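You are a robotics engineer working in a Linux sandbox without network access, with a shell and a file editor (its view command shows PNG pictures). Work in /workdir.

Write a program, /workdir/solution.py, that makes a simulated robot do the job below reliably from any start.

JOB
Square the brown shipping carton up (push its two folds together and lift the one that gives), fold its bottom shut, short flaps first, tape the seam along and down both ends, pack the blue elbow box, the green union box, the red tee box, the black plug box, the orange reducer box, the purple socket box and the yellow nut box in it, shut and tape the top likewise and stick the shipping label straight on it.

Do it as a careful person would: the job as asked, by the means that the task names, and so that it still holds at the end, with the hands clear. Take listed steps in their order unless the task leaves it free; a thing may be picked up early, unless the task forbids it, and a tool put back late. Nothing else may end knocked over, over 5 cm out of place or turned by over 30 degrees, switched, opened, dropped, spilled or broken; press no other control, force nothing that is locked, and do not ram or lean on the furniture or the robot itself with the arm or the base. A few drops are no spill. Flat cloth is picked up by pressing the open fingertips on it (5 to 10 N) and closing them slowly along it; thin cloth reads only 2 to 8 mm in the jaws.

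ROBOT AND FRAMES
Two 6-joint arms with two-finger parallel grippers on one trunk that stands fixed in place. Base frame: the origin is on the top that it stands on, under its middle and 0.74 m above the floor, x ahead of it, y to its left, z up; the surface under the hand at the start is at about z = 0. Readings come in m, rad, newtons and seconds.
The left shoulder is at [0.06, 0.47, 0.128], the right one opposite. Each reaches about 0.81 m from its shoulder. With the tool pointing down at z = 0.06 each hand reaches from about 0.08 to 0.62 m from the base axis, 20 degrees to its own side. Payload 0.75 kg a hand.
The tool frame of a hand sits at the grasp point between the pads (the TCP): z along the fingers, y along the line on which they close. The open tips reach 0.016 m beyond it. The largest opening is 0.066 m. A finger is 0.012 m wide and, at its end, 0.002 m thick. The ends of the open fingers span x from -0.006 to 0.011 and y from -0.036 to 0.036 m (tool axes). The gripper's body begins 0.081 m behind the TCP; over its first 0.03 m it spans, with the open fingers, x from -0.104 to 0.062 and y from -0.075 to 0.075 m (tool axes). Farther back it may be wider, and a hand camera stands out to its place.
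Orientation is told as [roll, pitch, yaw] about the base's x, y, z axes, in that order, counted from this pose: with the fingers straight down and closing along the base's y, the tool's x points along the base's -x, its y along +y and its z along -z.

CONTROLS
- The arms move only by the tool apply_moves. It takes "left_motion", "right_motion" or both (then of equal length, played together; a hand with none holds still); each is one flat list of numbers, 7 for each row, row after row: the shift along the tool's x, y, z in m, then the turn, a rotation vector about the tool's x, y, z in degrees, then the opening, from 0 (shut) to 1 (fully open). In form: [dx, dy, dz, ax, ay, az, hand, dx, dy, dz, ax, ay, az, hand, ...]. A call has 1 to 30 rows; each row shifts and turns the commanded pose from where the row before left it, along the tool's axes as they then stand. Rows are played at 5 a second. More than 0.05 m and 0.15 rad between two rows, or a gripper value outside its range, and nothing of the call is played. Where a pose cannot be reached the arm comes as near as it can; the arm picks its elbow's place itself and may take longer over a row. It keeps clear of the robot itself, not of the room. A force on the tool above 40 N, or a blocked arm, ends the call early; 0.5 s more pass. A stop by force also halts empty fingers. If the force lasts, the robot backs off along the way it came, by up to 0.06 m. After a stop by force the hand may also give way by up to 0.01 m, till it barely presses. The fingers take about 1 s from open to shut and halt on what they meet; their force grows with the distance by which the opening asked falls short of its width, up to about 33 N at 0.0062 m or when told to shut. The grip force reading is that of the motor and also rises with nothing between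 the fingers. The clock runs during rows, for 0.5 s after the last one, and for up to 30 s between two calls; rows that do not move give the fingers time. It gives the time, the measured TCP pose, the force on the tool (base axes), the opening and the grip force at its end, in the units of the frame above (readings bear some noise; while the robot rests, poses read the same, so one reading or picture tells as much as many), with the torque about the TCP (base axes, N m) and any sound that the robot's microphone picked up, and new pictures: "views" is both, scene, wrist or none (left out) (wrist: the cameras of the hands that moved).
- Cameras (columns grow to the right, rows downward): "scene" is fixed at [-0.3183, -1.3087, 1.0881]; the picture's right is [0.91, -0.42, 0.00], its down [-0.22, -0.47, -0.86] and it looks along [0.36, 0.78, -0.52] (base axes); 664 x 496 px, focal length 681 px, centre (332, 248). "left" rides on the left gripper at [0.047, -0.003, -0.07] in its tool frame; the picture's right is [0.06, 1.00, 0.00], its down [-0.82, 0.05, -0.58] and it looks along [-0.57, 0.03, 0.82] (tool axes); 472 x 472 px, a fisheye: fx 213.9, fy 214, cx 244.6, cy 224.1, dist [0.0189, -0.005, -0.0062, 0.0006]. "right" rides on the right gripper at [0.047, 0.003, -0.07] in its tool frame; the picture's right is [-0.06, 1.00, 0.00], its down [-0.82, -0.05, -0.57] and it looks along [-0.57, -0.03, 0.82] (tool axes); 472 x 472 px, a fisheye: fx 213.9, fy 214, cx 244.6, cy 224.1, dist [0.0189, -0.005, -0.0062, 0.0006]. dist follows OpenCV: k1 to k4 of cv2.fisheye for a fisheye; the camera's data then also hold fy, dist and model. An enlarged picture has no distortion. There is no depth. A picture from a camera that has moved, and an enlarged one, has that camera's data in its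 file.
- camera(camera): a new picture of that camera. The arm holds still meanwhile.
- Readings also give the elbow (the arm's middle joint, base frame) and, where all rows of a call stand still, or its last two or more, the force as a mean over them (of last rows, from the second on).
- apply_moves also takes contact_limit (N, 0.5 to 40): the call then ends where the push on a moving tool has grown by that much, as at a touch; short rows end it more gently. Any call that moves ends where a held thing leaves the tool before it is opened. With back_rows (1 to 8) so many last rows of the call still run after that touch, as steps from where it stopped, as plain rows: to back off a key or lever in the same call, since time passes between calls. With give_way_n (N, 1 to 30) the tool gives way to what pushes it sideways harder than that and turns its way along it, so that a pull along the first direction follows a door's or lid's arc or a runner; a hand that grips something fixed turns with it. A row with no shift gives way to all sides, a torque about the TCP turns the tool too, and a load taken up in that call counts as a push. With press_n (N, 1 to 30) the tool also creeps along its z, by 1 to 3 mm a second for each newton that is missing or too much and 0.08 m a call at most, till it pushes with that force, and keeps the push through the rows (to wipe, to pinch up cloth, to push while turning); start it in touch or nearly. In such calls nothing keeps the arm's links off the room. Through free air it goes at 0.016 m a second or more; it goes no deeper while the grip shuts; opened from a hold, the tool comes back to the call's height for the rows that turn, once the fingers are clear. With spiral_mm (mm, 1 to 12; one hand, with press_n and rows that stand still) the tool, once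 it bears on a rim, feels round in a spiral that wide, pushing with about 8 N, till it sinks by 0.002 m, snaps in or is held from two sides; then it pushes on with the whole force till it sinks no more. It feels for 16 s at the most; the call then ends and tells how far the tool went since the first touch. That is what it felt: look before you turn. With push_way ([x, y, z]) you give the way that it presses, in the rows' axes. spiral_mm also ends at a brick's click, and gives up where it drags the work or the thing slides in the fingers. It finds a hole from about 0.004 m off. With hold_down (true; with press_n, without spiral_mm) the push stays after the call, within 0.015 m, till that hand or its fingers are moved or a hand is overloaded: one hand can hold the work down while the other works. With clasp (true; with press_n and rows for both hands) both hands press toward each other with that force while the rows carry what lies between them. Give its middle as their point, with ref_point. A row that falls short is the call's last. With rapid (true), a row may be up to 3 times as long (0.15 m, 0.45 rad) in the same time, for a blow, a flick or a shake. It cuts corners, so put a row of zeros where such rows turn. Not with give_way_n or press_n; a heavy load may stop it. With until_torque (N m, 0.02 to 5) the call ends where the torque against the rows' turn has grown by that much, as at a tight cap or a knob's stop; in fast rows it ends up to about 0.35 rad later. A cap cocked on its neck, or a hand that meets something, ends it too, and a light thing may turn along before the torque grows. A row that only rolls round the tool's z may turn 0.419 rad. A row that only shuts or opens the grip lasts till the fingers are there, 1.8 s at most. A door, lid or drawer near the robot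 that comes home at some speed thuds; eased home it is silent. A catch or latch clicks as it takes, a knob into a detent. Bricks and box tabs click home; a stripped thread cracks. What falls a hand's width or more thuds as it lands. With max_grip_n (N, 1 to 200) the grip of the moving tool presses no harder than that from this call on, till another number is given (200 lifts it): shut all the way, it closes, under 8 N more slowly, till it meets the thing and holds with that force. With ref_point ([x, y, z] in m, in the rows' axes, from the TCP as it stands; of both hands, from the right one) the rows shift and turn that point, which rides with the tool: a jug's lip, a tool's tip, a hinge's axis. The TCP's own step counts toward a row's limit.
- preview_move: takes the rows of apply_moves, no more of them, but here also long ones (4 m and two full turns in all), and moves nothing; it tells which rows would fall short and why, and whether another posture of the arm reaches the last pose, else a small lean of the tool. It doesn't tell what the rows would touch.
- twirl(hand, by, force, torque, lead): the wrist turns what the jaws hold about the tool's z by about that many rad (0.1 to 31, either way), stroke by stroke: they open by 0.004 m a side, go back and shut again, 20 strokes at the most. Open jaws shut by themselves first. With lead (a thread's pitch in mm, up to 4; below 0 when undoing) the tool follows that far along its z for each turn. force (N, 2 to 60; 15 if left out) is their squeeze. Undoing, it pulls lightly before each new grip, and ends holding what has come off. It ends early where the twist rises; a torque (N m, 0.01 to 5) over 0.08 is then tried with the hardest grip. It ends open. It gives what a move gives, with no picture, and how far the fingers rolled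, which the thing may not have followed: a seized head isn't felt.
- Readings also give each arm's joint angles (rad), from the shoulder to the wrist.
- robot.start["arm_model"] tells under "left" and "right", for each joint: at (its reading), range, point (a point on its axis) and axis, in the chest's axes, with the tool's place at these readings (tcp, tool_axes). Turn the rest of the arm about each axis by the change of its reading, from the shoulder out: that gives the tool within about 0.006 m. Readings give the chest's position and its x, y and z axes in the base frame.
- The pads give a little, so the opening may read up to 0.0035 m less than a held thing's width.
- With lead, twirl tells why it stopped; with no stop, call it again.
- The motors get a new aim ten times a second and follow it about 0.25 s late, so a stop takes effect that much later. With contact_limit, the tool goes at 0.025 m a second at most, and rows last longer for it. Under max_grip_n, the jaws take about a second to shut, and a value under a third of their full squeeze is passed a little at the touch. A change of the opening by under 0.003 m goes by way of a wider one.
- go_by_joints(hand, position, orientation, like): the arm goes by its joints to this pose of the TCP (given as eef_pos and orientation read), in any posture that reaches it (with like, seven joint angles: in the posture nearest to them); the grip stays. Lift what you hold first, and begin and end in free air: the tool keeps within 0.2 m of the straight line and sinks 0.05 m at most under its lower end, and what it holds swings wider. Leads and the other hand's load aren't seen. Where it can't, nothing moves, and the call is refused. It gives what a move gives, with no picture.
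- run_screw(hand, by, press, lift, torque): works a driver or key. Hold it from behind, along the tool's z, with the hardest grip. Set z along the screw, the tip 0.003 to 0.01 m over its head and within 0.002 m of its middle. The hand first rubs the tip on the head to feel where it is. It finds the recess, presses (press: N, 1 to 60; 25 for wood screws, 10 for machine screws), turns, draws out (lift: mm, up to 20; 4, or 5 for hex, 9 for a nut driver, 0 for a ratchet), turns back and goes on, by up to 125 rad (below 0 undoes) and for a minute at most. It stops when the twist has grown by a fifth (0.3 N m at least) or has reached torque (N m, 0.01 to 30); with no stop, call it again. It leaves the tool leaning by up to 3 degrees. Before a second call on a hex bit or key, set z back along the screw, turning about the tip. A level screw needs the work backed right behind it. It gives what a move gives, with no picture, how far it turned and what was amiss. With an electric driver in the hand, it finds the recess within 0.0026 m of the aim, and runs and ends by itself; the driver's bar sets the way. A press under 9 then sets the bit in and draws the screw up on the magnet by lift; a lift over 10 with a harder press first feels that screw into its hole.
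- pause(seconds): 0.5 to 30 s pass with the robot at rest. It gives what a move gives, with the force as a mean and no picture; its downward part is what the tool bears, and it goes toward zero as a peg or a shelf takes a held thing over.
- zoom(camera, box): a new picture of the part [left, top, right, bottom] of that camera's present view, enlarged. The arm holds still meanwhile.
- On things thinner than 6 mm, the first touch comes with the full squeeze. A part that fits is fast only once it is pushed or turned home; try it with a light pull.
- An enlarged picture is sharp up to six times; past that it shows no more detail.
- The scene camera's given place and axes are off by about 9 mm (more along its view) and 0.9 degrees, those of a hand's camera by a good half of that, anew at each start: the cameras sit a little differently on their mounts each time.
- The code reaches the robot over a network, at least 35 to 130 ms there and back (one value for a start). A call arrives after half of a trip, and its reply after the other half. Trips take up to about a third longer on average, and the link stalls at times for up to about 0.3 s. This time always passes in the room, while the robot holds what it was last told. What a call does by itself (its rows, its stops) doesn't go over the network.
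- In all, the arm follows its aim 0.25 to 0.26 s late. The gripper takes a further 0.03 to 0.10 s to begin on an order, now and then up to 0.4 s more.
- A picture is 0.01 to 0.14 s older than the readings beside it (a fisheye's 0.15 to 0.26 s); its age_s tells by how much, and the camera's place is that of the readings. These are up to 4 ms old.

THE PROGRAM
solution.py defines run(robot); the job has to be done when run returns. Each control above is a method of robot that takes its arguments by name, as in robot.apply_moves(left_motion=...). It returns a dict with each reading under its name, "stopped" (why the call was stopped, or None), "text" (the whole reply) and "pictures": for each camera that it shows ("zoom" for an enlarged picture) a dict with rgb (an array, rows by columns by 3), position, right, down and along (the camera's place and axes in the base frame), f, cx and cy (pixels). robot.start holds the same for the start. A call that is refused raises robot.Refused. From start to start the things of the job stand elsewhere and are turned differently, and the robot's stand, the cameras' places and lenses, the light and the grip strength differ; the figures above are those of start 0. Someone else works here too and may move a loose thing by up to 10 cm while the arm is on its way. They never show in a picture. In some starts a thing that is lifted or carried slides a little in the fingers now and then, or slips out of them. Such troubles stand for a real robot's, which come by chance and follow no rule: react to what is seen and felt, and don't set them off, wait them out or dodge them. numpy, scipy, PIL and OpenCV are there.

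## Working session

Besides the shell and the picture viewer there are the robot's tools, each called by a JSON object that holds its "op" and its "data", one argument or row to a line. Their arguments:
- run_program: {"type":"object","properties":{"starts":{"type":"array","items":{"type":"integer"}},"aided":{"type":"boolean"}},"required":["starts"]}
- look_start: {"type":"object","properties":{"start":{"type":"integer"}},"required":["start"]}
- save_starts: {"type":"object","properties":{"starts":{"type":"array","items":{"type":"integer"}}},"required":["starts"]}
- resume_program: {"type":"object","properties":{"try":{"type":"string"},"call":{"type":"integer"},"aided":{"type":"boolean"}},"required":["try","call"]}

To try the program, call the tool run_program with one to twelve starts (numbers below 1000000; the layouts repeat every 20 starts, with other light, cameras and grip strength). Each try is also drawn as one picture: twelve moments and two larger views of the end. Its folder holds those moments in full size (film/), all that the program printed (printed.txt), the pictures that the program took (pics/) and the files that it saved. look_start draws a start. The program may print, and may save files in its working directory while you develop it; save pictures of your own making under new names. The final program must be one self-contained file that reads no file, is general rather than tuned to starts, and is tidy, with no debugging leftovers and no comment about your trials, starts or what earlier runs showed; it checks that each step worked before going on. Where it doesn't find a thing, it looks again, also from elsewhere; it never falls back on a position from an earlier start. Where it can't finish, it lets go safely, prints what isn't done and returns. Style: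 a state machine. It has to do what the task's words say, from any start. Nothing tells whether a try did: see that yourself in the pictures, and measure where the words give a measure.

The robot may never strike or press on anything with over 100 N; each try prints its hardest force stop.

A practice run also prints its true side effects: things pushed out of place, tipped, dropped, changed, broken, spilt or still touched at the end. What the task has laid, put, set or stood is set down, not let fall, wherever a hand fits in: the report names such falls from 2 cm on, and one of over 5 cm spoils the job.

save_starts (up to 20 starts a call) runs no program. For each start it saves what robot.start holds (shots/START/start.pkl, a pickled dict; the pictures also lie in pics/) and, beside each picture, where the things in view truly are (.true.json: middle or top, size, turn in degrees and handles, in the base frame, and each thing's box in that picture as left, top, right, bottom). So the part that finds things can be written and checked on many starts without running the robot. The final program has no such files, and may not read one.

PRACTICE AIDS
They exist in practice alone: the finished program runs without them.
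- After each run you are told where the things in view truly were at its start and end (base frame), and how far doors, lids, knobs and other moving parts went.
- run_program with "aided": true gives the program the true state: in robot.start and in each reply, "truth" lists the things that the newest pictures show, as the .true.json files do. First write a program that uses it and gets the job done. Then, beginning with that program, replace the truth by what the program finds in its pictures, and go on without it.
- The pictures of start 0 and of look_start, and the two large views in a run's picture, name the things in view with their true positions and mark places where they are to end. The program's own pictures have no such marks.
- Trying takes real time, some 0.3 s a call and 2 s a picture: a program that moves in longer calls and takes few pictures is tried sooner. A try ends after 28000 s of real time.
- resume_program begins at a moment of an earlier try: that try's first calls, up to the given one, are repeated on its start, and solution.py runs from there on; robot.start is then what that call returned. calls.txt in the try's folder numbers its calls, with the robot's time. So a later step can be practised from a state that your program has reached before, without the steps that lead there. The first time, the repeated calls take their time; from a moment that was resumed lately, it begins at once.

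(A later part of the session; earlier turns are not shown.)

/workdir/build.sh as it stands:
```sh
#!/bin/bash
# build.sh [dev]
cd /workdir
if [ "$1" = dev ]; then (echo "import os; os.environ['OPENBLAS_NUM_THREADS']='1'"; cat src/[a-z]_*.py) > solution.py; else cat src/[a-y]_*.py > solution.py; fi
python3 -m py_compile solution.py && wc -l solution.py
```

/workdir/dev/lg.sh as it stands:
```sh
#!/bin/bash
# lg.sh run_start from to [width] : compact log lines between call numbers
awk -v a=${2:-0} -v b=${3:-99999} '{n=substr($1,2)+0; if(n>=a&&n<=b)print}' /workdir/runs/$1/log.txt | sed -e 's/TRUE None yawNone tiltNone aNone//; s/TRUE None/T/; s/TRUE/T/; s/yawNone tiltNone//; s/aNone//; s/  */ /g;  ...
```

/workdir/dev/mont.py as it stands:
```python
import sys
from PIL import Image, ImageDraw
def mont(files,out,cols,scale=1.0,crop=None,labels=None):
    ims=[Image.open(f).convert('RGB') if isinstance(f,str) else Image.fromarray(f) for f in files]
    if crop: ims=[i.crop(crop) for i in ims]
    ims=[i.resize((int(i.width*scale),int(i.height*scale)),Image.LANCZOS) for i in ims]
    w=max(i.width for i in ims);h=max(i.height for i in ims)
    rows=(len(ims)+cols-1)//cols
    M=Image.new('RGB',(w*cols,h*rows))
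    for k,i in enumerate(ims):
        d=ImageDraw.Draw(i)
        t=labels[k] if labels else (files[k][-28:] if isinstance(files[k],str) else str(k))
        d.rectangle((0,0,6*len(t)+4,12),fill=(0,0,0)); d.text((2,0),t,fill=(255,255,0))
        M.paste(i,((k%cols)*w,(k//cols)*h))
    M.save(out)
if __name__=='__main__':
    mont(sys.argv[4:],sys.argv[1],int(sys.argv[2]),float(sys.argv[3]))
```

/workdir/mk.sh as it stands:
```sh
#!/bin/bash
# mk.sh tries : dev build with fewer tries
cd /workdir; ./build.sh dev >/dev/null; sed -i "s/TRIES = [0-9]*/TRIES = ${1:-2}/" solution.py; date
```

View /workdir/tmp/m1.png

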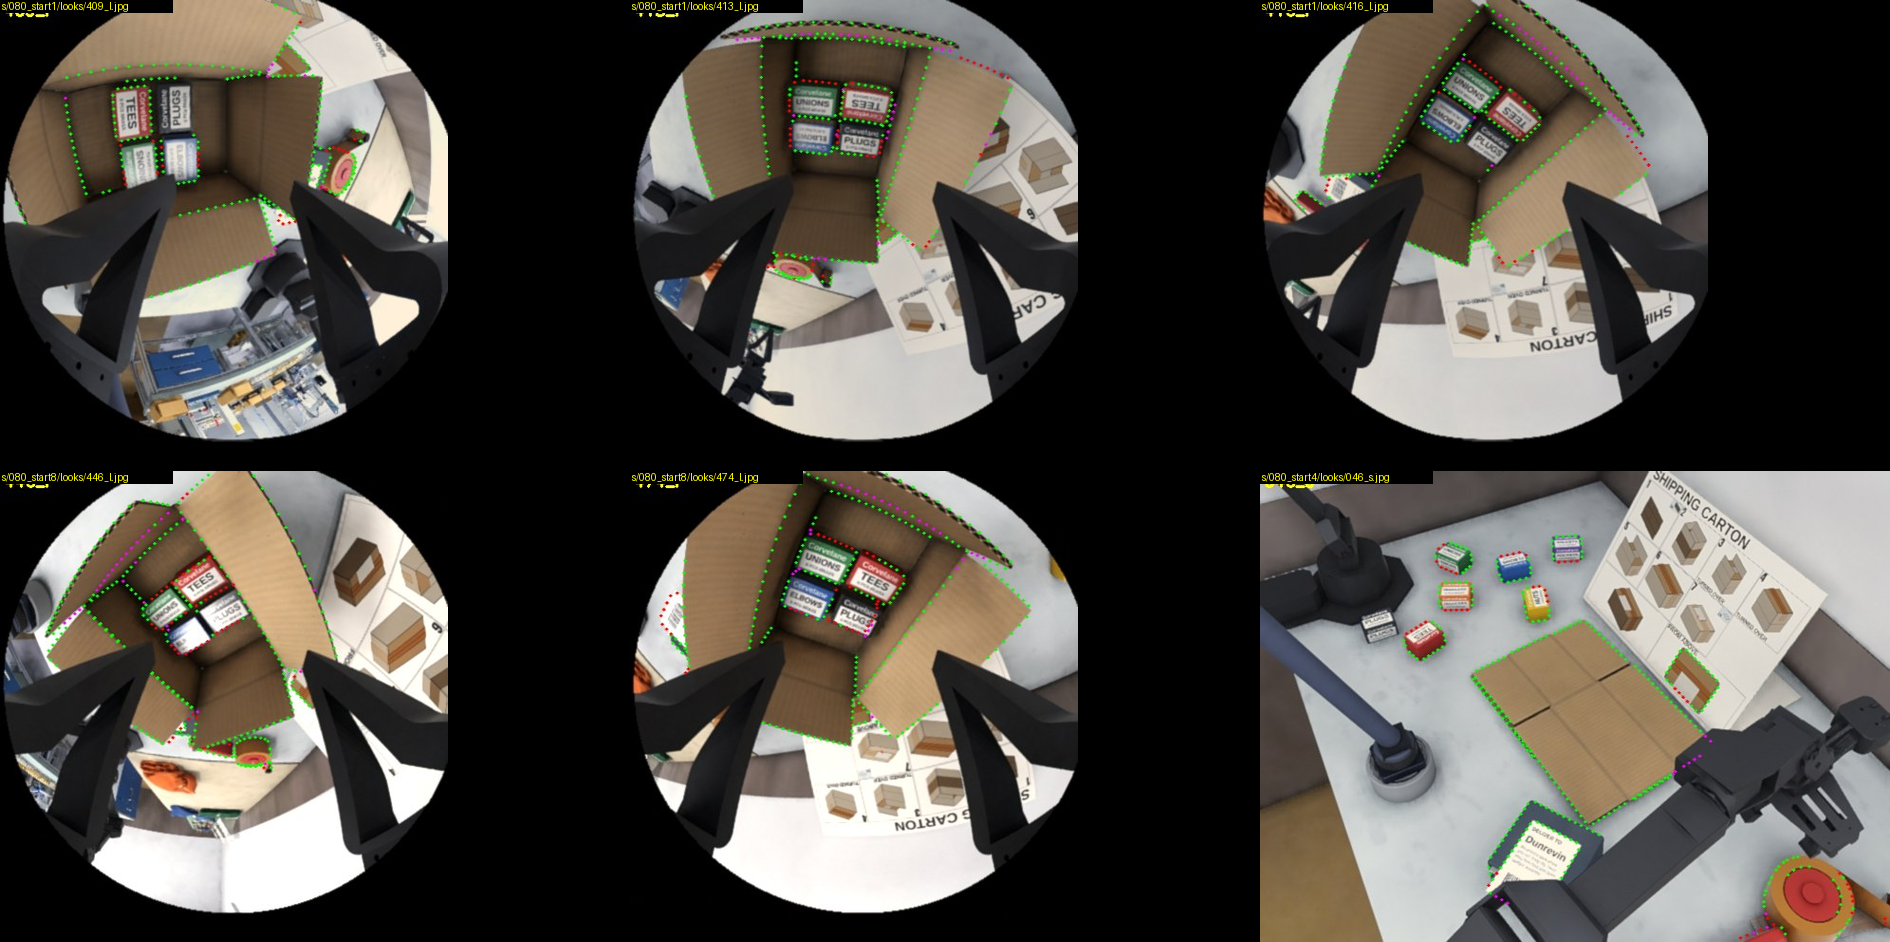

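```bash
cd /workdir && cat dev/head.py; ls runs/080_start4/looks | grep _l.jpg | head -14 | tr '\n' ' '; python3 dev/mont.py tmp/m1.png 3 0.9 runs/080_start4/looks/{022,024}_l.jpg runs/080_start4/looks/094_l.jpg 2>&1 | tail -1; dev/lg.sh 080_start4 18 28 100;  dev/lg.sh 080_start4 226 246 170
```

```text
import sys,os,glob,json,pickle
os.environ['OPENBLAS_NUM_THREADS']='1'
for _f in sorted(glob.glob('/workdir/src/[a-z]_*.py')): exec(compile(open(_f).read(),_f,'exec'))
def replay(run,n):
    """belief, views, truth of a saved look"""
    bd,vs,a,k,(tum,uns,dou,sto,flo),truth=pickle.load(open(f'/workdir/runs/{run}/looks/{n:03d}.pkl','rb'))
    b=Belief(); b.__dict__.update(bd); views=[View(unpack(p),c,b,balls,w) for c,p,balls,w in vs]
    e=Eyes.__new__(Eyes); e.belief=b; e.tumbled,e.unsure,e.doubts,e.stowed,e.floors=tum,uns,dou,sto,flo; return e,views,truth,k
def looks(run): return sorted(int(os.path.basename(f)[:3]) for f in glob.glob(f'/workdir/runs/{run}/looks/*.pkl'))
def sheet(ims,cols,path='/workdir/tmp/m1.png'):
    h=max(i.shape[0] for i in ims); w=max(i.shape[1] for i in ims); out=np.zeros((h*((len(ims)+cols-1)//cols),w*cols,3),'u1')
    for k,i in enumerate(ims): out[k//cols*h:k//cols*h+i.shape[0],k%cols*w:k%cols*w+i.shape[1]]=i
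    cv2.imwrite(path,out[...,::-1])
def crop(v,P,r=0.07,n=160,text=''):
    u=v.pixels(np.array(P,float)); s=v.focal[0]*r/norm(P-v.p); g=np.stack(np.meshgrid(np.linspace(-s,s,n),np.linspace(-s,s,n)),-1)+u
    im=np.ascontiguousarray(np.clip(v.sample(g)*205,0,255).astype('u1')); cv2.putText(im,text,(2,12),0,0.45,(255,255,0),1); return im
007_l.jpg 010_l.jpg 012_l.jpg 015_l.jpg 018_l.jpg 020_l.jpg 022_l.jpg 024_l.jpg 026_l.jpg 076_l.jpg 079_l.jpg 082_l.jpg 085_l.jpg 088_l.jpg #18 t42 look l 0.1s car 101/113 
#18 t42 found purple [477 369 18] [155. 0. 0.]
#20 t48 look l 0.3s car 101/105 UNSURE ['feeder']
#20 t48 go l 0.67 q[-1.4 -0.2 2.1 0. 1.5 -0. ]
#22 t52 look l 0.1s car 64/64 fee 20/31 
#22 t52 found orange [217 340 18] [155. 0. 0.]
#22 t52 wall [0.665 0.585]
#22 t52 go l 0.89 q[-0.5 -0.2 1.9 0. 1.7 -0. ]
#24 t56 look l 0.1s car 38/38 
#24 t56 found green [256 452 18] [121. 0. -0.]
#24 t56 wall [0.665 0.584]
#24 t56 go l 0.89 q[-0.3 -0.3 2. 0. 1.2 0. ]
#26 t58 look l 0.1s car 43/43 
#26 t58 wall [0.665 0.584]
#27 t60 go r 0.97 q[1. 0.3 1.2 -0. 1.6 0. ]
#226 t490 look rs 0.1s car 127/140 UNSURE ['black']
#226 t490 carton [311 -56 126] [-42 0 0] sk88 up[52 88 53 88] | T [310 -59 127] yaw-42.0 tilt90 a88 bB53 fB53 lB89 rB89
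#226 t490 go r 0.76 [-18, -60, -30] q[-0.2 0.1 1.8 0.1 1.6 -2.9]
#230 t497 look rs 0.2s car 110/122 UNSURE ['black']
#230 t497 carton [311 -56 126] [-42 0 0] sk88 up[52 88 53 88] | T [310 -59 127] yaw-42.0 tilt90 a88 bB53 fB53 lB89 rB89
#231 t500 apply_moves STOP stopped in row 8 (right hand): the force on the tool passed its limit at 58 N ();  stopped in row 8 (right hand): the force on the tool passed 
#231 t500 TROUBLE follow:1275 < run:1591 < script_run:3288 < pick_gun:2553 < do_take_gun:3008 :: a move was stopped: stopped in row 8 (right hand): the force on the tool 
#231 t500 ===== recover cpu 34 pics 88 real 581
#232 t501 down r[3 -2 4] w46 T [310 -59 127] yaw-42.0 tilt90 a88 bB53 fB53 lB89 rB89
#232 t501 ===== take_gun cpu 34 pics 88 real 583
#232 t501 go l 0.97 q[-1.1 0. 1.3 -0. 1.3 0. ] r 0.95 q[1.1 -0.3 1.6 -0. 1.3 0. ]
#239 t509 look lrs 0.3s car 329/357 bla 7/14[11,43,0] UNSURE ['black']
#239 t509 carton [311 -56 126] [-42 0 0] sk88 up[52 88 53 88] | T [310 -59 127] yaw-42.0 tilt90 a88 bB53 fB53 lB89 rB89
#239 t509 go r 0.97 q[0. -1. 2.4 -0. 1.2 0. ]
#242 t512 look rs 0.1s car 134/141 UNSURE ['black']
#242 t512 carton [311 -56 126] [-42 0 0] sk88 up[52 88 53 88] | T [310 -59 127] yaw-42.0 tilt90 a88 bB53 fB53 lB89
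#242 t512 go r 0.70 [-18, -60, -30] q[-0.2 0.1 1.8 0.1 1.6 -2.9]
#246 t519 look rs 0.1s car 116/123 UNSURE ['black']
#246 t519 carton [311 -56 126] [-42 0 0] sk88 up[52 88 53 88] | T [310 -59 127] yaw-42.0 tilt90 a88 bB53 fB53 lB89
#246 t519 CRASH TypeError("unsupported operand type(s) for -: 'float' and 'NoneType'") sol:pick_gun:2551 < sol:do_take_gun:3008 < sol:step:3141 < sol:job_step:3300 < sol:
#246 t519 END cpu 35 pics 95 real 606 {('survey', 'bottom', 0): 1, ('take_gun', 'bottom', 0): 1}
```

```bash
cd /workdir && ./mk.sh 3 && wc -l src/*.py && cat src/b_arm.py src/f_arms.py
```

```text
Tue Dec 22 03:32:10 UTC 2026
   109 src/a_geometry.py
   117 src/b_arm.py
   171 src/c_things.py
   170 src/d_belief.py
   386 src/e_view.py
   406 src/f_arms.py
   204 src/g_eyes.py
   185 src/h_handwork.py
    83 src/i_survey.py
   225 src/j_boxes.py
   240 src/k_squaring.py
   212 src/l_flaps.py
   202 src/m_tape.py
   105 src/n_turning.py
    61 src/o_packing.py
    77 src/p_label.py
   198 src/y_job.py
   188 src/z_dev.py
  3339 total
# ---------------------------------------------------------------- arm model

ELBOW_AT = np.array([0.0596, 0.0, 0.3])
UPPER_ARM, FOREARM, HAND_LENGTH = norm(ELBOW_AT), 0.3, 0.1997
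ELBOW_BEND = np.arctan2(ELBOW_AT[0], ELBOW_AT[2])
JOINT_AXES = (2, 1, 1, 2, 1, 2)
JOINT_LOW = np.array([-3.054, -1.815, 0.035, -3.054, -1.832, -3.054])
JOINT_HIGH = np.array([3.054, 1.2217, 3.106, 3.054, 2.199, 3.054])
SHOULDER = {h: np.array([0.06, 0.47 * SIDE[h], 0.128]) for h in HANDS}
FINGERS_DOWN = np.diag([-1.0, 1.0, -1.0])
HALF_ROLL = np.diag([-1.0, -1.0, 1.0])
TIP = 0.016
FULL_OPENING = 0.066


def links(hand, q):
    """Elbow, wrist, TCP and the frame after each joint, for one posture or an array of them."""
    q = np.asarray(q, float)
    frames = [turn(2, q[..., 0])]
    for j in range(1, 6):
        frames.append(frames[-1] @ turn(JOINT_AXES[j], q[..., j]))
    elbow = SHOULDER[hand] + frames[1] @ ELBOW_AT
    wrist = elbow + FOREARM * frames[2][..., 2]
    return elbow, wrist, wrist + HAND_LENGTH * frames[5][..., 2], frames


def forward(hand, q):
    _, _, tcp, frames = links(hand, q)
    return tcp, frames[5]


def postures(hand, p, R):
    """The two postures (wrist bent either way) that give a TCP pose; none if out of reach."""
    w = p - HAND_LENGTH * R[:, 2] - SHOULDER[hand]
    out, dist = np.hypot(w[0], w[1]), norm(w)
    if not 0.08 < dist < UPPER_ARM + FOREARM:
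        return []
    bend = np.arccos((dist ** 2 - UPPER_ARM ** 2 - FOREARM ** 2) / (2 * UPPER_ARM * FOREARM))
    swing = np.arctan2(w[1], w[0])
    lift = (np.arctan2(out, w[2]) - ELBOW_BEND
            - np.arctan2(FOREARM * np.sin(bend), UPPER_ARM + FOREARM * np.cos(bend)))
    arm = [swing, lift, bend + ELBOW_BEND]
    M = (turn(2, swing) @ turn(1, lift + arm[2])).T @ R
    a, b, c = np.arctan2(M[1, 2], M[0, 2]), np.arccos(min(1, max(-1, M[2, 2]))), np.arctan2(M[2, 1], -M[2, 0])
    return [np.array(arm + [a, b, c]), np.array(arm + [wrap(a + np.pi), -b, wrap(c + np.pi)])]


def inverse(hand, p, R, near):
    return min(postures(hand, p, R), key=lambda q: np.abs(q - near).sum(), default=None)


def joint_margin(q):
    return np.minimum(q - JOINT_LOW, JOINT_HIGH - q).min(axis=-1)


def gravity_torques(hand, q, load=0.0):
    elbow, wrist, tcp, frames = links(hand, q)
    R, shoulder = frames[5], SHOULDER[hand]
    masses = [(0.8, (shoulder + elbow) / 2, 1), (0.7, (elbow + wrist) / 2, 2),
              (0.9, wrist + R @ [-0.01, 0, 0.08], 5), (load, tcp + R @ [0.07, 0, -0.03], 5)]
    torques = np.zeros(6)
    for j, pivot in enumerate((shoulder, shoulder, elbow, wrist, wrist, wrist)):
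        moment = sum(mass * (centre - pivot) for mass, centre, last in masses if last >= j)
        axis = frames[j][:, JOINT_AXES[j]]
        torques[j] = 9.81 * (moment[0] * axis[1] - moment[1] * axis[0])
    return torques


def joint_lag(torques, way):
    """How far the joints come to rest from their aim, by load and last direction of travel."""
    t = torques
    rising = np.array([-4, -4.3 + t[1], -6.5 + 0.83 * t[2], -5, -5.5 + 6 * t[4], -4.5])
    falling = np.array([4, 11.1 + 4.7 * t[1], 1.2 + 3.8 * t[2], 5, 5.8 + 6 * t[4], 4.2])
    return (rising * (1 + way) + falling * (1 - way)) / 2000


FINGER_BALLS = np.array([[0.004, 0.002, 0.010, 0.006], [0.004, 0.007, -0.008, 0.011],
                         [0.004, 0.015, -0.032, 0.018], [0.004, 0.021, -0.06, 0.023]])
BODY_BALLS = np.array([[0, 0.055, -0.1, 0.021], [0, -0.055, -0.1, 0.021], [0, 0.02, -0.104, 0.025],
                       [0, -0.02, -0.104, 0.025], [0.044, 0, -0.088, 0.019], [-0.045, 0, -0.11, 0.027],
                       [-0.079, 0, -0.108, 0.026], [0, 0, -0.148, 0.037]])
UPPER_BALLS, ARM_BALLS, FINGERS, LOAD = 3, 10, slice(10, 18), slice(26, None)


def arm_balls(hand, q, opening, carried=()):
    """Balls (x, y, z, radius) that cover an arm, its hand and what it holds, for an array of postures."""
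    elbow, wrist, tcp, frames = links(hand, np.atleast_2d(q))
    own = np.vstack([FINGER_BALLS, FINGER_BALLS * [1, -1, 1, 1], BODY_BALLS, *carried])
    apart = np.outer(np.r_[[0.5] * 4, [-0.5] * 4, np.zeros(len(own) - 8)], Y)
    local = own[:, :3] + np.reshape(opening, (-1, 1, 1)) * apart
    centres = [SHOULDER[hand] + t * frames[1][..., 2] for t in (0.09, 0.16, 0.23)]
    centres += [elbow + frames[1] @ [-0.04, side, 0] for side in (-0.022, 0.022)]
    centres += [elbow + t * (wrist - elbow) for t in np.linspace(0.12, 1, 5)]
    centres = np.concatenate([np.stack(centres, axis=1), tcp[:, None] + local @ frames[5].transpose(0, 2, 1)], axis=1)
    radii = np.r_[0.03, 0.028, 0.028, 0.04, 0.04, 0.04, 0.033, 0.033, 0.036, 0.04, own[:, 3]]
    return np.concatenate([centres, np.broadcast_to(radii[:, None], centres.shape[:2] + (1,))], axis=2)


def ball_gaps(a, b):
    """Least gap between two sets of balls, per posture."""
    gaps = np.linalg.norm(a[:, :, None, :3] - b[:, None, :, :3], axis=3) - a[:, :, None, 3] - b[:, None, :, 3]
    return gaps.min(axis=(1, 2))


def read_pose(reply, hand):
    roll, pitch, yaw = reply[hand + "_orientation"]
    R = turn(2, yaw) @ turn(1, pitch) @ turn(0, roll) @ FINGERS_DOWN
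    return np.array(reply[hand + "_eef_pos"], float), R


def read_joints(reply, hand):
    q = np.array(reply[hand + "_joint angles"], float)[[0, 1, 3, 4, 5, 6]]
    if hand == "left":
        q[[0, 3, 5]] *= -1
    return q


# ---------------------------------------------------------------- moving the arms

Pose = collections.namedtuple("Pose", "p R opening", defaults=(None, None, None))
TIP_AT = np.array([0.003, 0, TIP])
GUN_FLATNESS = 0.48  # carried flatter than this, the gun twists out of true by its own weight


def tip_pose(point, R, opening=None):
    """The pose that brings the middle of the fingertips to a point."""
    return Pose(point - R @ TIP_AT, R, opening)


def between(a, b, t):
    return Pose(a.p + t * (b.p - a.p), a.R @ rot(t * rotvec(a.R.T @ b.R)), b.opening)


def steps_between(a, b, step, angle):
    return max(1, int(np.ceil(max(norm(b.p - a.p) / step, norm(rotvec(a.R.T @ b.R)) / angle) - 1e-6)))


def joint_leg(a, b, step):
    """Postures from a to b; where the wrist straightens, it alone moves, since its roll is not defined there."""
    corners = [a, b]
    if a[4] * b[4] < 0:
        straight, bend = a + (b - a) * a[4] / (a[4] - b[4]), np.eye(6)[4] * np.sign(a[4])
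        corners = [a, straight + min(0.2, abs(a[4])) * bend, straight - min(0.2, abs(b[4])) * bend, b]
    parts = [np.linspace(u, v, int(np.abs((v - u) * [2, 2, 1.7, 0.9, 1, 0.7]).max() / step) + 2)[1:]
             for u, v in zip(corners, corners[1:])]
    return np.vstack(parts)


class Room:
    """What one arm has to keep clear of."""

    def __init__(self, arms, hand, ignore=(), touch=(), other=True):
        """Things, or (thing, part) pairs, can be ignored; those to touch concern all but the fingers and their load."""
        belief, self.hand = arms.belief, hand
        self.opening = max(arms.opening[hand], arms.width(hand))
        self.carried, self.base = arms.carried(hand), belief.base(hand)
        solids, self.touched = ARM_BASE[hand] + ARM_BASE[OTHER[hand]] + POLE + arms.keep_out, []
        for name in belief.things():
            if name not in belief.holder and name not in ignore:
                own = [solid for i, solid in enumerate(belief.solids([name])) if (name, i) not in ignore]
                self.touched += range(len(solids), len(solids) + len(own)) if name in touch else []
                solids = solids + own
        self.halves = np.array([solid.half for solid, _, _ in solids])
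        self.axes = np.hstack([R for _, R, _ in solids])
        self.origins = np.concatenate([p @ R for _, R, p in solids])
        self.walls, self.has_gun = arms.walls, belief.held_by(hand) == "gun"
        self.other = arms.balls(OTHER[hand])[None] if other else None

    def balls(self, q, opening=None):
        balls = arm_balls(self.hand, q, self.opening if opening is None else opening, self.carried)
        balls[..., :3] = balls[..., :3] @ self.base[0].T + self.base[1]
        return balls

    def gaps(self, q, opening=None, on_bench=False):
        """The least free space round the arm in each of an array of true postures."""
        balls = self.balls(q, opening)
        centres, radii = balls[..., :3], balls[..., 3]
        outside = np.abs(centres @ self.axes - self.origins).reshape(*radii.shape, -1, 3) - self.halves
        gaps = np.linalg.norm(np.maximum(outside, 0), axis=3) + np.minimum(outside.max(axis=3), 0) - radii[..., None]
        gaps[:, :UPPER_BALLS, :len(ARM_BASE[self.hand])] = 1
        gaps[:, :, :2 * len(ARM_BASE[self.hand]) + len(POLE)] -= 0.008
        gaps[:, FINGERS, self.touched] = gaps[:, LOAD, self.touched] = 1
        above = centres[..., 2] - radii
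        if on_bench:
            above[:, FINGERS] = above[:, LOAD] = 1
        least = [gaps.min(axis=(1, 2)), above.min(axis=1),
                 ((self.walls - centres[..., :2]).min(axis=2) - radii).min(axis=1),
                 ball_gaps(balls[:, :ARM_BALLS - 2], balls[:, ARM_BALLS:])]
        if self.has_gun and not on_bench:
            flatness = np.abs(unit(centres[:, -1] - centres[:, -2])[:, 2])
            least.append(0.022 + 0.15 * (GUN_FLATNESS - flatness))
        if self.other is not None:
            least.append(ball_gaps(balls, self.other))
        return np.min(least, axis=0)

    def route(self, start, goal, rng):
        """Corners of a clear path in joint space (a two-sided random tree, then shortened), or None."""
        end_gaps = self.gaps(np.array([start, goal]))

        def clear(a, b):
            q = joint_leg(a, b, 0.07)
            needed = np.minimum.reduce([np.full(len(q), 0.022)] + [
                gap - 0.002 + 0.03 * np.abs(q - end).max(axis=1) for end, gap in zip((start, goal), end_gaps)])
            return all((self.gaps(q[k::3]) >= needed[k::3]).all() for k in range(min(3, len(q))))

        def branch(tree, k):
            return (branch(tree, tree[k][1]) if k else []) + [tree[k][0]]

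        def nearest(tree, q):
            return int(np.argmin([np.abs(node - q).sum() for node, _ in tree]))

        if clear(start, goal):
            return [start, goal]
        trees = [[(start, 0)], [(goal, 0)]]
        for k in range(700):
            tree, far = trees[k % 2], trees[1 - k % 2]
            aim = start + (goal - start) * rng.random() + rng.normal(size=6) * [0.5, 0.4, 0.4, 0.7, 0.7, 0.9] * (0.6 + k / 250)
            parent = nearest(tree, aim)
            stride = aim - tree[parent][0]
            q = tree[parent][0] + stride * min(1, rng.choice([0.25, 0.6, 1.5]) / np.abs(stride).max())
            if joint_margin(q) < 0.08 or q[2] < 0.35 or abs(q[4]) < 0.2 or not clear(tree[parent][0], q):
                continue
            tree.append((q, parent))
            joint = nearest(far, q)
            if clear(q, far[joint][0]):
                path = branch(tree, len(tree) - 1) + branch(far, joint)[::-1]
                return self.shorten(path[::-1] if k % 2 else path, clear)
        return None

    @staticmethod
    def shorten(path, clear):
        short, i = [path[0]], 0
        while i < len(path) - 1:
            i = next(j for j in range(len(path) - 1, i, -1) if j == i + 1 or clear(path[i], path[j]))
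            short.append(path[i])
        for _ in range(2):
            for i in range(1, len(short) - 1):
                q = (2 * short[i] + short[i - 1] + short[i + 1]) / 4
                if abs(q[4]) > 0.2 and clear(short[i - 1], q) and clear(q, short[i + 1]):
                    short[i] = q
        return short


Choice = collections.namedtuple("Choice", "score start postures openings option")


class Arms:
    """Moves the true hands: the reading errors and the joints' lag are allowed for."""

    def __init__(self, robot, belief):
        self.robot, self.belief, self.reply = robot, belief, robot.start
        self.rng = np.random.default_rng(0)
        self.walls, self.keep_out = np.array([0.665, 0.585]), []
        self.opening = {h: min(FULL_OPENING, self.reply[h + "_width"]) for h in HANDS}
        self.command, self.aim, self.way, self.adrift = {}, {}, {}, set()
        self.heard, self.held_width = "", {}
        self.take(self.reply)
        for h in HANDS:
            self.start_from_reading(h)

    def take(self, reply):
        self.reply = {k: v for k, v in reply.items() if k != "pictures"}
        self.heard += reply.get("text") or ""
        for h in HANDS:
            joints = read_joints(reply, h)
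            exact = inverse(h, *read_pose(reply, h), joints)
            self.belief.note_posture(h, joints if exact is None or np.abs(exact - joints).max() > 0.02 else exact)
            self.belief.set(h + " fingers", [max(0, reply[h + "_width"])], [0.0003])

    def settle(self, hand, picture):
        """A hand camera's picture tells where the arm has come to rest."""
        R = frame(picture["along"], np.array(picture["down"], float)) @ CAMERA_AXES[hand].T
        q = inverse(hand, np.array(picture["position"]) - R @ CAMERA_AT[hand], R, self.belief.read[hand])
        if q is not None and np.abs(q - self.belief.read[hand]).max() < 0.2:
            self.belief.note_posture(hand, q)

    def start_from_reading(self, hand):
        self.command[hand] = read_pose(self.reply, hand)
        self.aim[hand], self.way[hand] = self.belief.read[hand].copy(), np.zeros(6)
        self.adrift.add(hand)

    def width(self, hand):
        return self.reply[hand + "_width"]

    def posture(self, hand):
        """The true posture that an arm aims at."""
        return self.aim[hand] + self.belief.joint_error(hand, self.aim[hand])

    def pose_of(self, hand, q):
        p, R = forward(hand, q)
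        base_R, base_p = self.belief.base(hand)
        return Pose(base_R @ p + base_p, base_R @ R, self.opening[hand])

    def pose(self, hand):
        return self.pose_of(hand, self.posture(hand))

    def held_back(self, hand):
        """Where the TCP is less where it aims: a few millimetres in free air, more against something."""
        return forward(hand, self.belief.read[hand])[0] - forward(hand, self.aim[hand])[0]

    def postures_for(self, hand, pose):
        base_R, base_p = self.belief.base(hand)
        return postures(hand, (pose.p - base_p) @ base_R, base_R.T @ pose.R)

    def solve(self, hand, pose, near):
        q = min(self.postures_for(hand, pose), key=lambda q: np.abs(q - near).sum(), default=None)
        return None if q is None or np.abs(q - near).max() > 1.6 else q

    def carried(self, hand):
        """Balls round what a hand holds, in its tool frame."""
        balls = []
        for name, holder in self.belief.holder.items():
            if holder == hand and name in CARRIED_BALLS:
                state, own = self.belief[name], CARRIED_BALLS[name]
                balls.append(np.column_stack([state[:3] + own[:, :3] @ attitude(state).T, own[:, 3]]))
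        return balls

    def balls(self, hand):
        balls = arm_balls(hand, self.belief.true_joints(hand), self.width(hand), self.carried(hand))[0]
        base_R, base_p = self.belief.base(hand)
        balls[:, :3] = balls[:, :3] @ base_R.T + base_p
        return balls

    def limit_margin(self, hand, q):
        """Room to the joints' limits and to a stretched elbow, whose friction under load would read as a large force."""
        q = np.atleast_2d(q) - self.belief[hand][OFFSET]
        elbow = 0.65 * (q[:, 2].min() - 0.92) if self.belief.held_by(hand) == "gun" else q[:, 2].min() - 0.3
        return min(joint_margin(q).min(), elbow)

    def rate(self, hand, options, room, least=0.001):
        """All usable ways to play one of the options (cost, poses, ...), the best first."""
        choices, here = [], self.posture(hand)
        for option in options:
            cost, poses = option[:2]
            openings = np.array([pose.opening or 0.0 for pose in poses])
            if self.belief.held_by(hand):
                openings = np.maximum(openings, self.width(hand))
            for start in self.postures_for(hand, poses[0]):
                path = [start]
                for pose in poses[1:]:
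                    path.append(self.solve(hand, pose, path[-1]))
                    if path[-1] is None:
                        break
                else:
                    path = np.array(path)
                    margin = min(self.limit_margin(hand, path), np.abs(path[:, 4]).min() - 0.06)
                    gap = room.gaps(path, openings, on_bench=True).min() if margin > 0.03 else -1
                    if gap > least:
                        score = min(margin / 0.2, gap / 0.02, 1) - cost - 0.01 * np.abs(start - here).sum()
                        choices.append(Choice(score, start, path, openings, option))
        return sorted(choices, key=lambda choice: -choice.score)

    def choose(self, options, ignore=(), touch=(), other=True):
        """The best choice for each hand that has options; two hands' poses are paired off and must stay apart."""
        rooms = {h: Room(self, h, ignore, touch, other=other and len(options) == 1) for h in options}
        choices = {}
        for h in options:
            choices[h] = self.rate(h, options[h], rooms[h])[:10]
            if not choices[h]:
                raise NoWay(f"the {h} arm has no way to do this")
        if len(options) == 1:
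            return {h: choices[h][0] for h in options}
        pairs, solid = [], slice(LOAD.start if "label" in self.belief.holder else None)
        for pair in itertools.product(*(choices[h] for h in HANDS)):
            gap = ball_gaps(*(rooms[h].balls(c.postures, c.openings)[:, solid] for h, c in zip(HANDS, pair))).min()
            if gap > 0:
                scores = [c.score for c in pair]
                pairs.append((min(scores) + 0.3 * max(scores) + 0.6 * min(1, gap / 0.015), pair))
        if not pairs:
            raise NoWay("the arms have no way to do this together")
        return dict(zip(HANDS, max(pairs, key=lambda scored: scored[0])[1]))

    def play(self, plans, **options):
        """Run rows of (true posture, opening) for one or both hands. Tells whether they ran to their end."""
        count = max(len(plan) for plan in plans.values())
        rows, ways = [], {h: self.way[h] for h in plans}
        last = {h: (Pose(*self.command[h]), self.aim[h]) for h in plans}
        for k in range(count):
            row = {}
            for h, plan in plans.items():
                q, opening = plan[min(k, len(plan) - 1)]
                aim = q - self.belief.joint_error(h, q - self.belief[h][OFFSET])
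                ways[h] = np.clip(ways[h] + (aim - last[h][1]) / 0.002, -1, 1)
                lag = joint_lag(gravity_torques(h, aim, self.belief.load[h]), ways[h])
                row[h] = Pose(*forward(h, aim - lag), opening), aim, ways[h]
            parts = max(steps_between(last[h][0], row[h][0], 0.047, 0.145) for h in plans)
            rows += [{h: (between(last[h][0], row[h][0], i / parts), *row[h][1:]) for h in plans}
                     for i in range(1, parts + 1)]
            last = row
        for first in range(0, len(rows), 30):
            motions = {h + "_motion": [] for h in plans}
            for row in rows[first:first + 30]:
                for h, (pose, self.aim[h], self.way[h]) in row.items():
                    p, R = self.command[h]
                    numbers = np.r_[(pose.p - p) @ R, rotvec(R.T @ pose.R) / DEG, np.clip(pose.opening / FULL_OPENING, 0, 1)]
                    motions[h + "_motion"] += np.round(numbers, 7).tolist()
                    self.command[h], self.opening[h] = pose[:2], pose.opening
            self.take(self.robot.apply_moves(views="none", **motions, **options))
            astray = [h for h in plans if norm(self.held_back(h)) > 0.06
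                      or np.abs(self.belief.read[h] - self.aim[h]).max() > 0.6]
            if self.reply["stopped"] or astray:
                for h in HANDS if self.reply["stopped"] else plans:
                    self.start_from_reading(h)
                self.check_loads()
                return False
        self.check_loads()
        return True

    def hold(self, name, hand, spread):
        self.belief.take_up(name, hand, spread)
        self.held_width[hand] = self.width(hand)

    def check_loads(self):
        for h in HANDS:
            name = self.belief.held_by(h)
            if name and self.width(h) < self.held_width[h] - 0.012:
                raise Slipped(name)

    def follow(self, step=0.02, must=True, **paths):
        """Move on straight lines through true poses; both hands' lists are played stage by stage together."""
        now = {h: self.pose(h) for h in paths}
        near = {h: self.posture(h) for h in paths}
        plans = {h: [] for h in paths}
        for stage in itertools.zip_longest(*paths.values(), fillvalue=Pose()):
            goals = {h: Pose(*(old if new is None else new for old, new in zip(now[h], pose)))
                     for h, pose in zip(paths, stage)}
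            count = max(steps_between(now[h], goals[h], step, 0.04 + 3.5 * step) for h in paths)
            for h in paths:
                for i in range(1, count + 1):
                    pose = between(now[h], goals[h], i / count)
                    near[h] = self.solve(h, pose, near[h])
                    if near[h] is None or joint_margin(near[h] - self.belief[h][OFFSET]) < 0.012:
                        raise Trouble(f"the {h} arm cannot follow the path")
                    plans[h].append((near[h], pose.opening))
            now = goals
        done = self.play(plans)
        if must and not done:
            raise Trouble("a move was stopped: " + str(self.reply["stopped"]))
        return done

    def grip(self, **openings):
        self.play({h: [(self.posture(h), opening)] * 2 for h, opening in openings.items()})

    def pause(self, seconds):
        self.take(self.robot.pause(seconds=seconds))

    def regain(self, hand):
        """After a stop the robot's own aim is not known exactly; this sets it anew."""
        q = self.aim[hand]
        p, R = forward(hand, q - joint_lag(gravity_torques(hand, q, self.belief.load[hand]), np.zeros(6)))
        state = as_state(p, R @ FINGERS_DOWN)
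        like = np.insert(q * ([-1, 1, 1, -1, 1, -1] if hand == "left" else 1), 2, 0)
        try:
            self.take(self.robot.go_by_joints(hand=hand, position=p.tolist(), orientation=state[[4, 5, 3]].tolist(),
                                              like=like.tolist()))
        except self.robot.Refused:
            return
        self.command[hand] = p, R
        self.adrift.discard(hand)
        if self.reply["stopped"]:
            self.start_from_reading(hand)

    def rows_along(self, hand, path, pace):
        dense = np.vstack([path[:1]] + [joint_leg(a, b, 0.02) for a, b in zip(path, path[1:])])
        elbow, _, tcp, frames = links(hand, dense)
        turned = np.linalg.norm(np.diff(frames[5], axis=0), axis=(1, 2)) / np.sqrt(2)
        effort = np.max([np.linalg.norm(np.diff(tcp, axis=0), axis=1) / 0.04, turned / 0.135,
                         np.abs(np.diff(dense, axis=0)).max(axis=1) / 0.19], axis=0) / pace
        clock = np.r_[0, np.cumsum(effort)]
        count = int(clock[-1]) + 2
        speed = np.minimum(1, np.minimum(np.arange(count), np.arange(count)[::-1]) * 0.6 + 0.5)
        times = np.cumsum(speed) / speed.sum() * clock[-1]
        return np.column_stack([np.interp(times, clock, column) for column in dense.T])

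    def travel(self, pace=1.0, ignore=(), **goals):
        """Bring one or both arms to true postures by planned paths that touch nothing."""
        for attempt in range(3):
            for h in goals:
                if h in self.adrift and Room(self, h, ignore).gaps(self.posture(h))[0] > 0.012:
                    self.regain(h)
            if all(self.run_plan(plan) for plan in self.plan(goals, pace, ignore)):
                short = [h for h in goals if norm(self.held_back(h)) > 0.012 + 0.03 * self.belief.load[h]]
                if not short:
                    return
                for h in short:
                    self.start_from_reading(h)
        raise Trouble("an arm did not arrive")

    def run_plan(self, plan):
        """Play rows of postures. Arms that meet something go back a little the way they came."""
        plan = {h: np.vstack([self.posture(h), rows]) for h, rows in plan.items()}
        done = self.play({h: [(q, self.opening[h]) for q in rows[1:]] for h, rows in plan.items()})
        stopped = self.reply["stopped"]
        if stopped:
            reached = {h: np.abs(rows - self.posture(h)).sum(axis=1).argmin() for h, rows in plan.items()}
            self.play({h: [(q, self.opening[h]) for q in plan[h][:max(k, 1)][::-1][:4]] for h, k in reached.items()})
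            if "upper arm" in stopped:
                self.walls[1] -= 0.01
            raise Trouble("an arm met something on its way")
        return done

    def plan(self, goals, pace, ignore):
        """Rows for the arms in turn, or for both at once where they stay well apart."""
        for order in itertools.permutations(goals):
            plans, rooms = {}, {}
            for h in order:
                rooms[h] = Room(self, h, ignore)
                if plans:
                    rooms[h].other = rooms[OTHER[h]].balls(goals[OTHER[h]])
                path = rooms[h].route(self.posture(h), goals[h], self.rng)
                if path is None:
                    break
                plans[h] = self.rows_along(h, np.array(path), pace)
            else:
                if len(plans) == 2:
                    k = np.arange(max(len(rows) for rows in plans.values()))
                    gaps = ball_gaps(*(rooms[h].balls(plans[h][np.minimum(k, len(plans[h]) - 1)]) for h in HANDS))
                    if gaps.min() >= min(0.04, gaps[0], gaps[-1]):
                        return [plans]
                return [{h: plans[h]} for h in order]
        raise NoPath("no clear path")
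```

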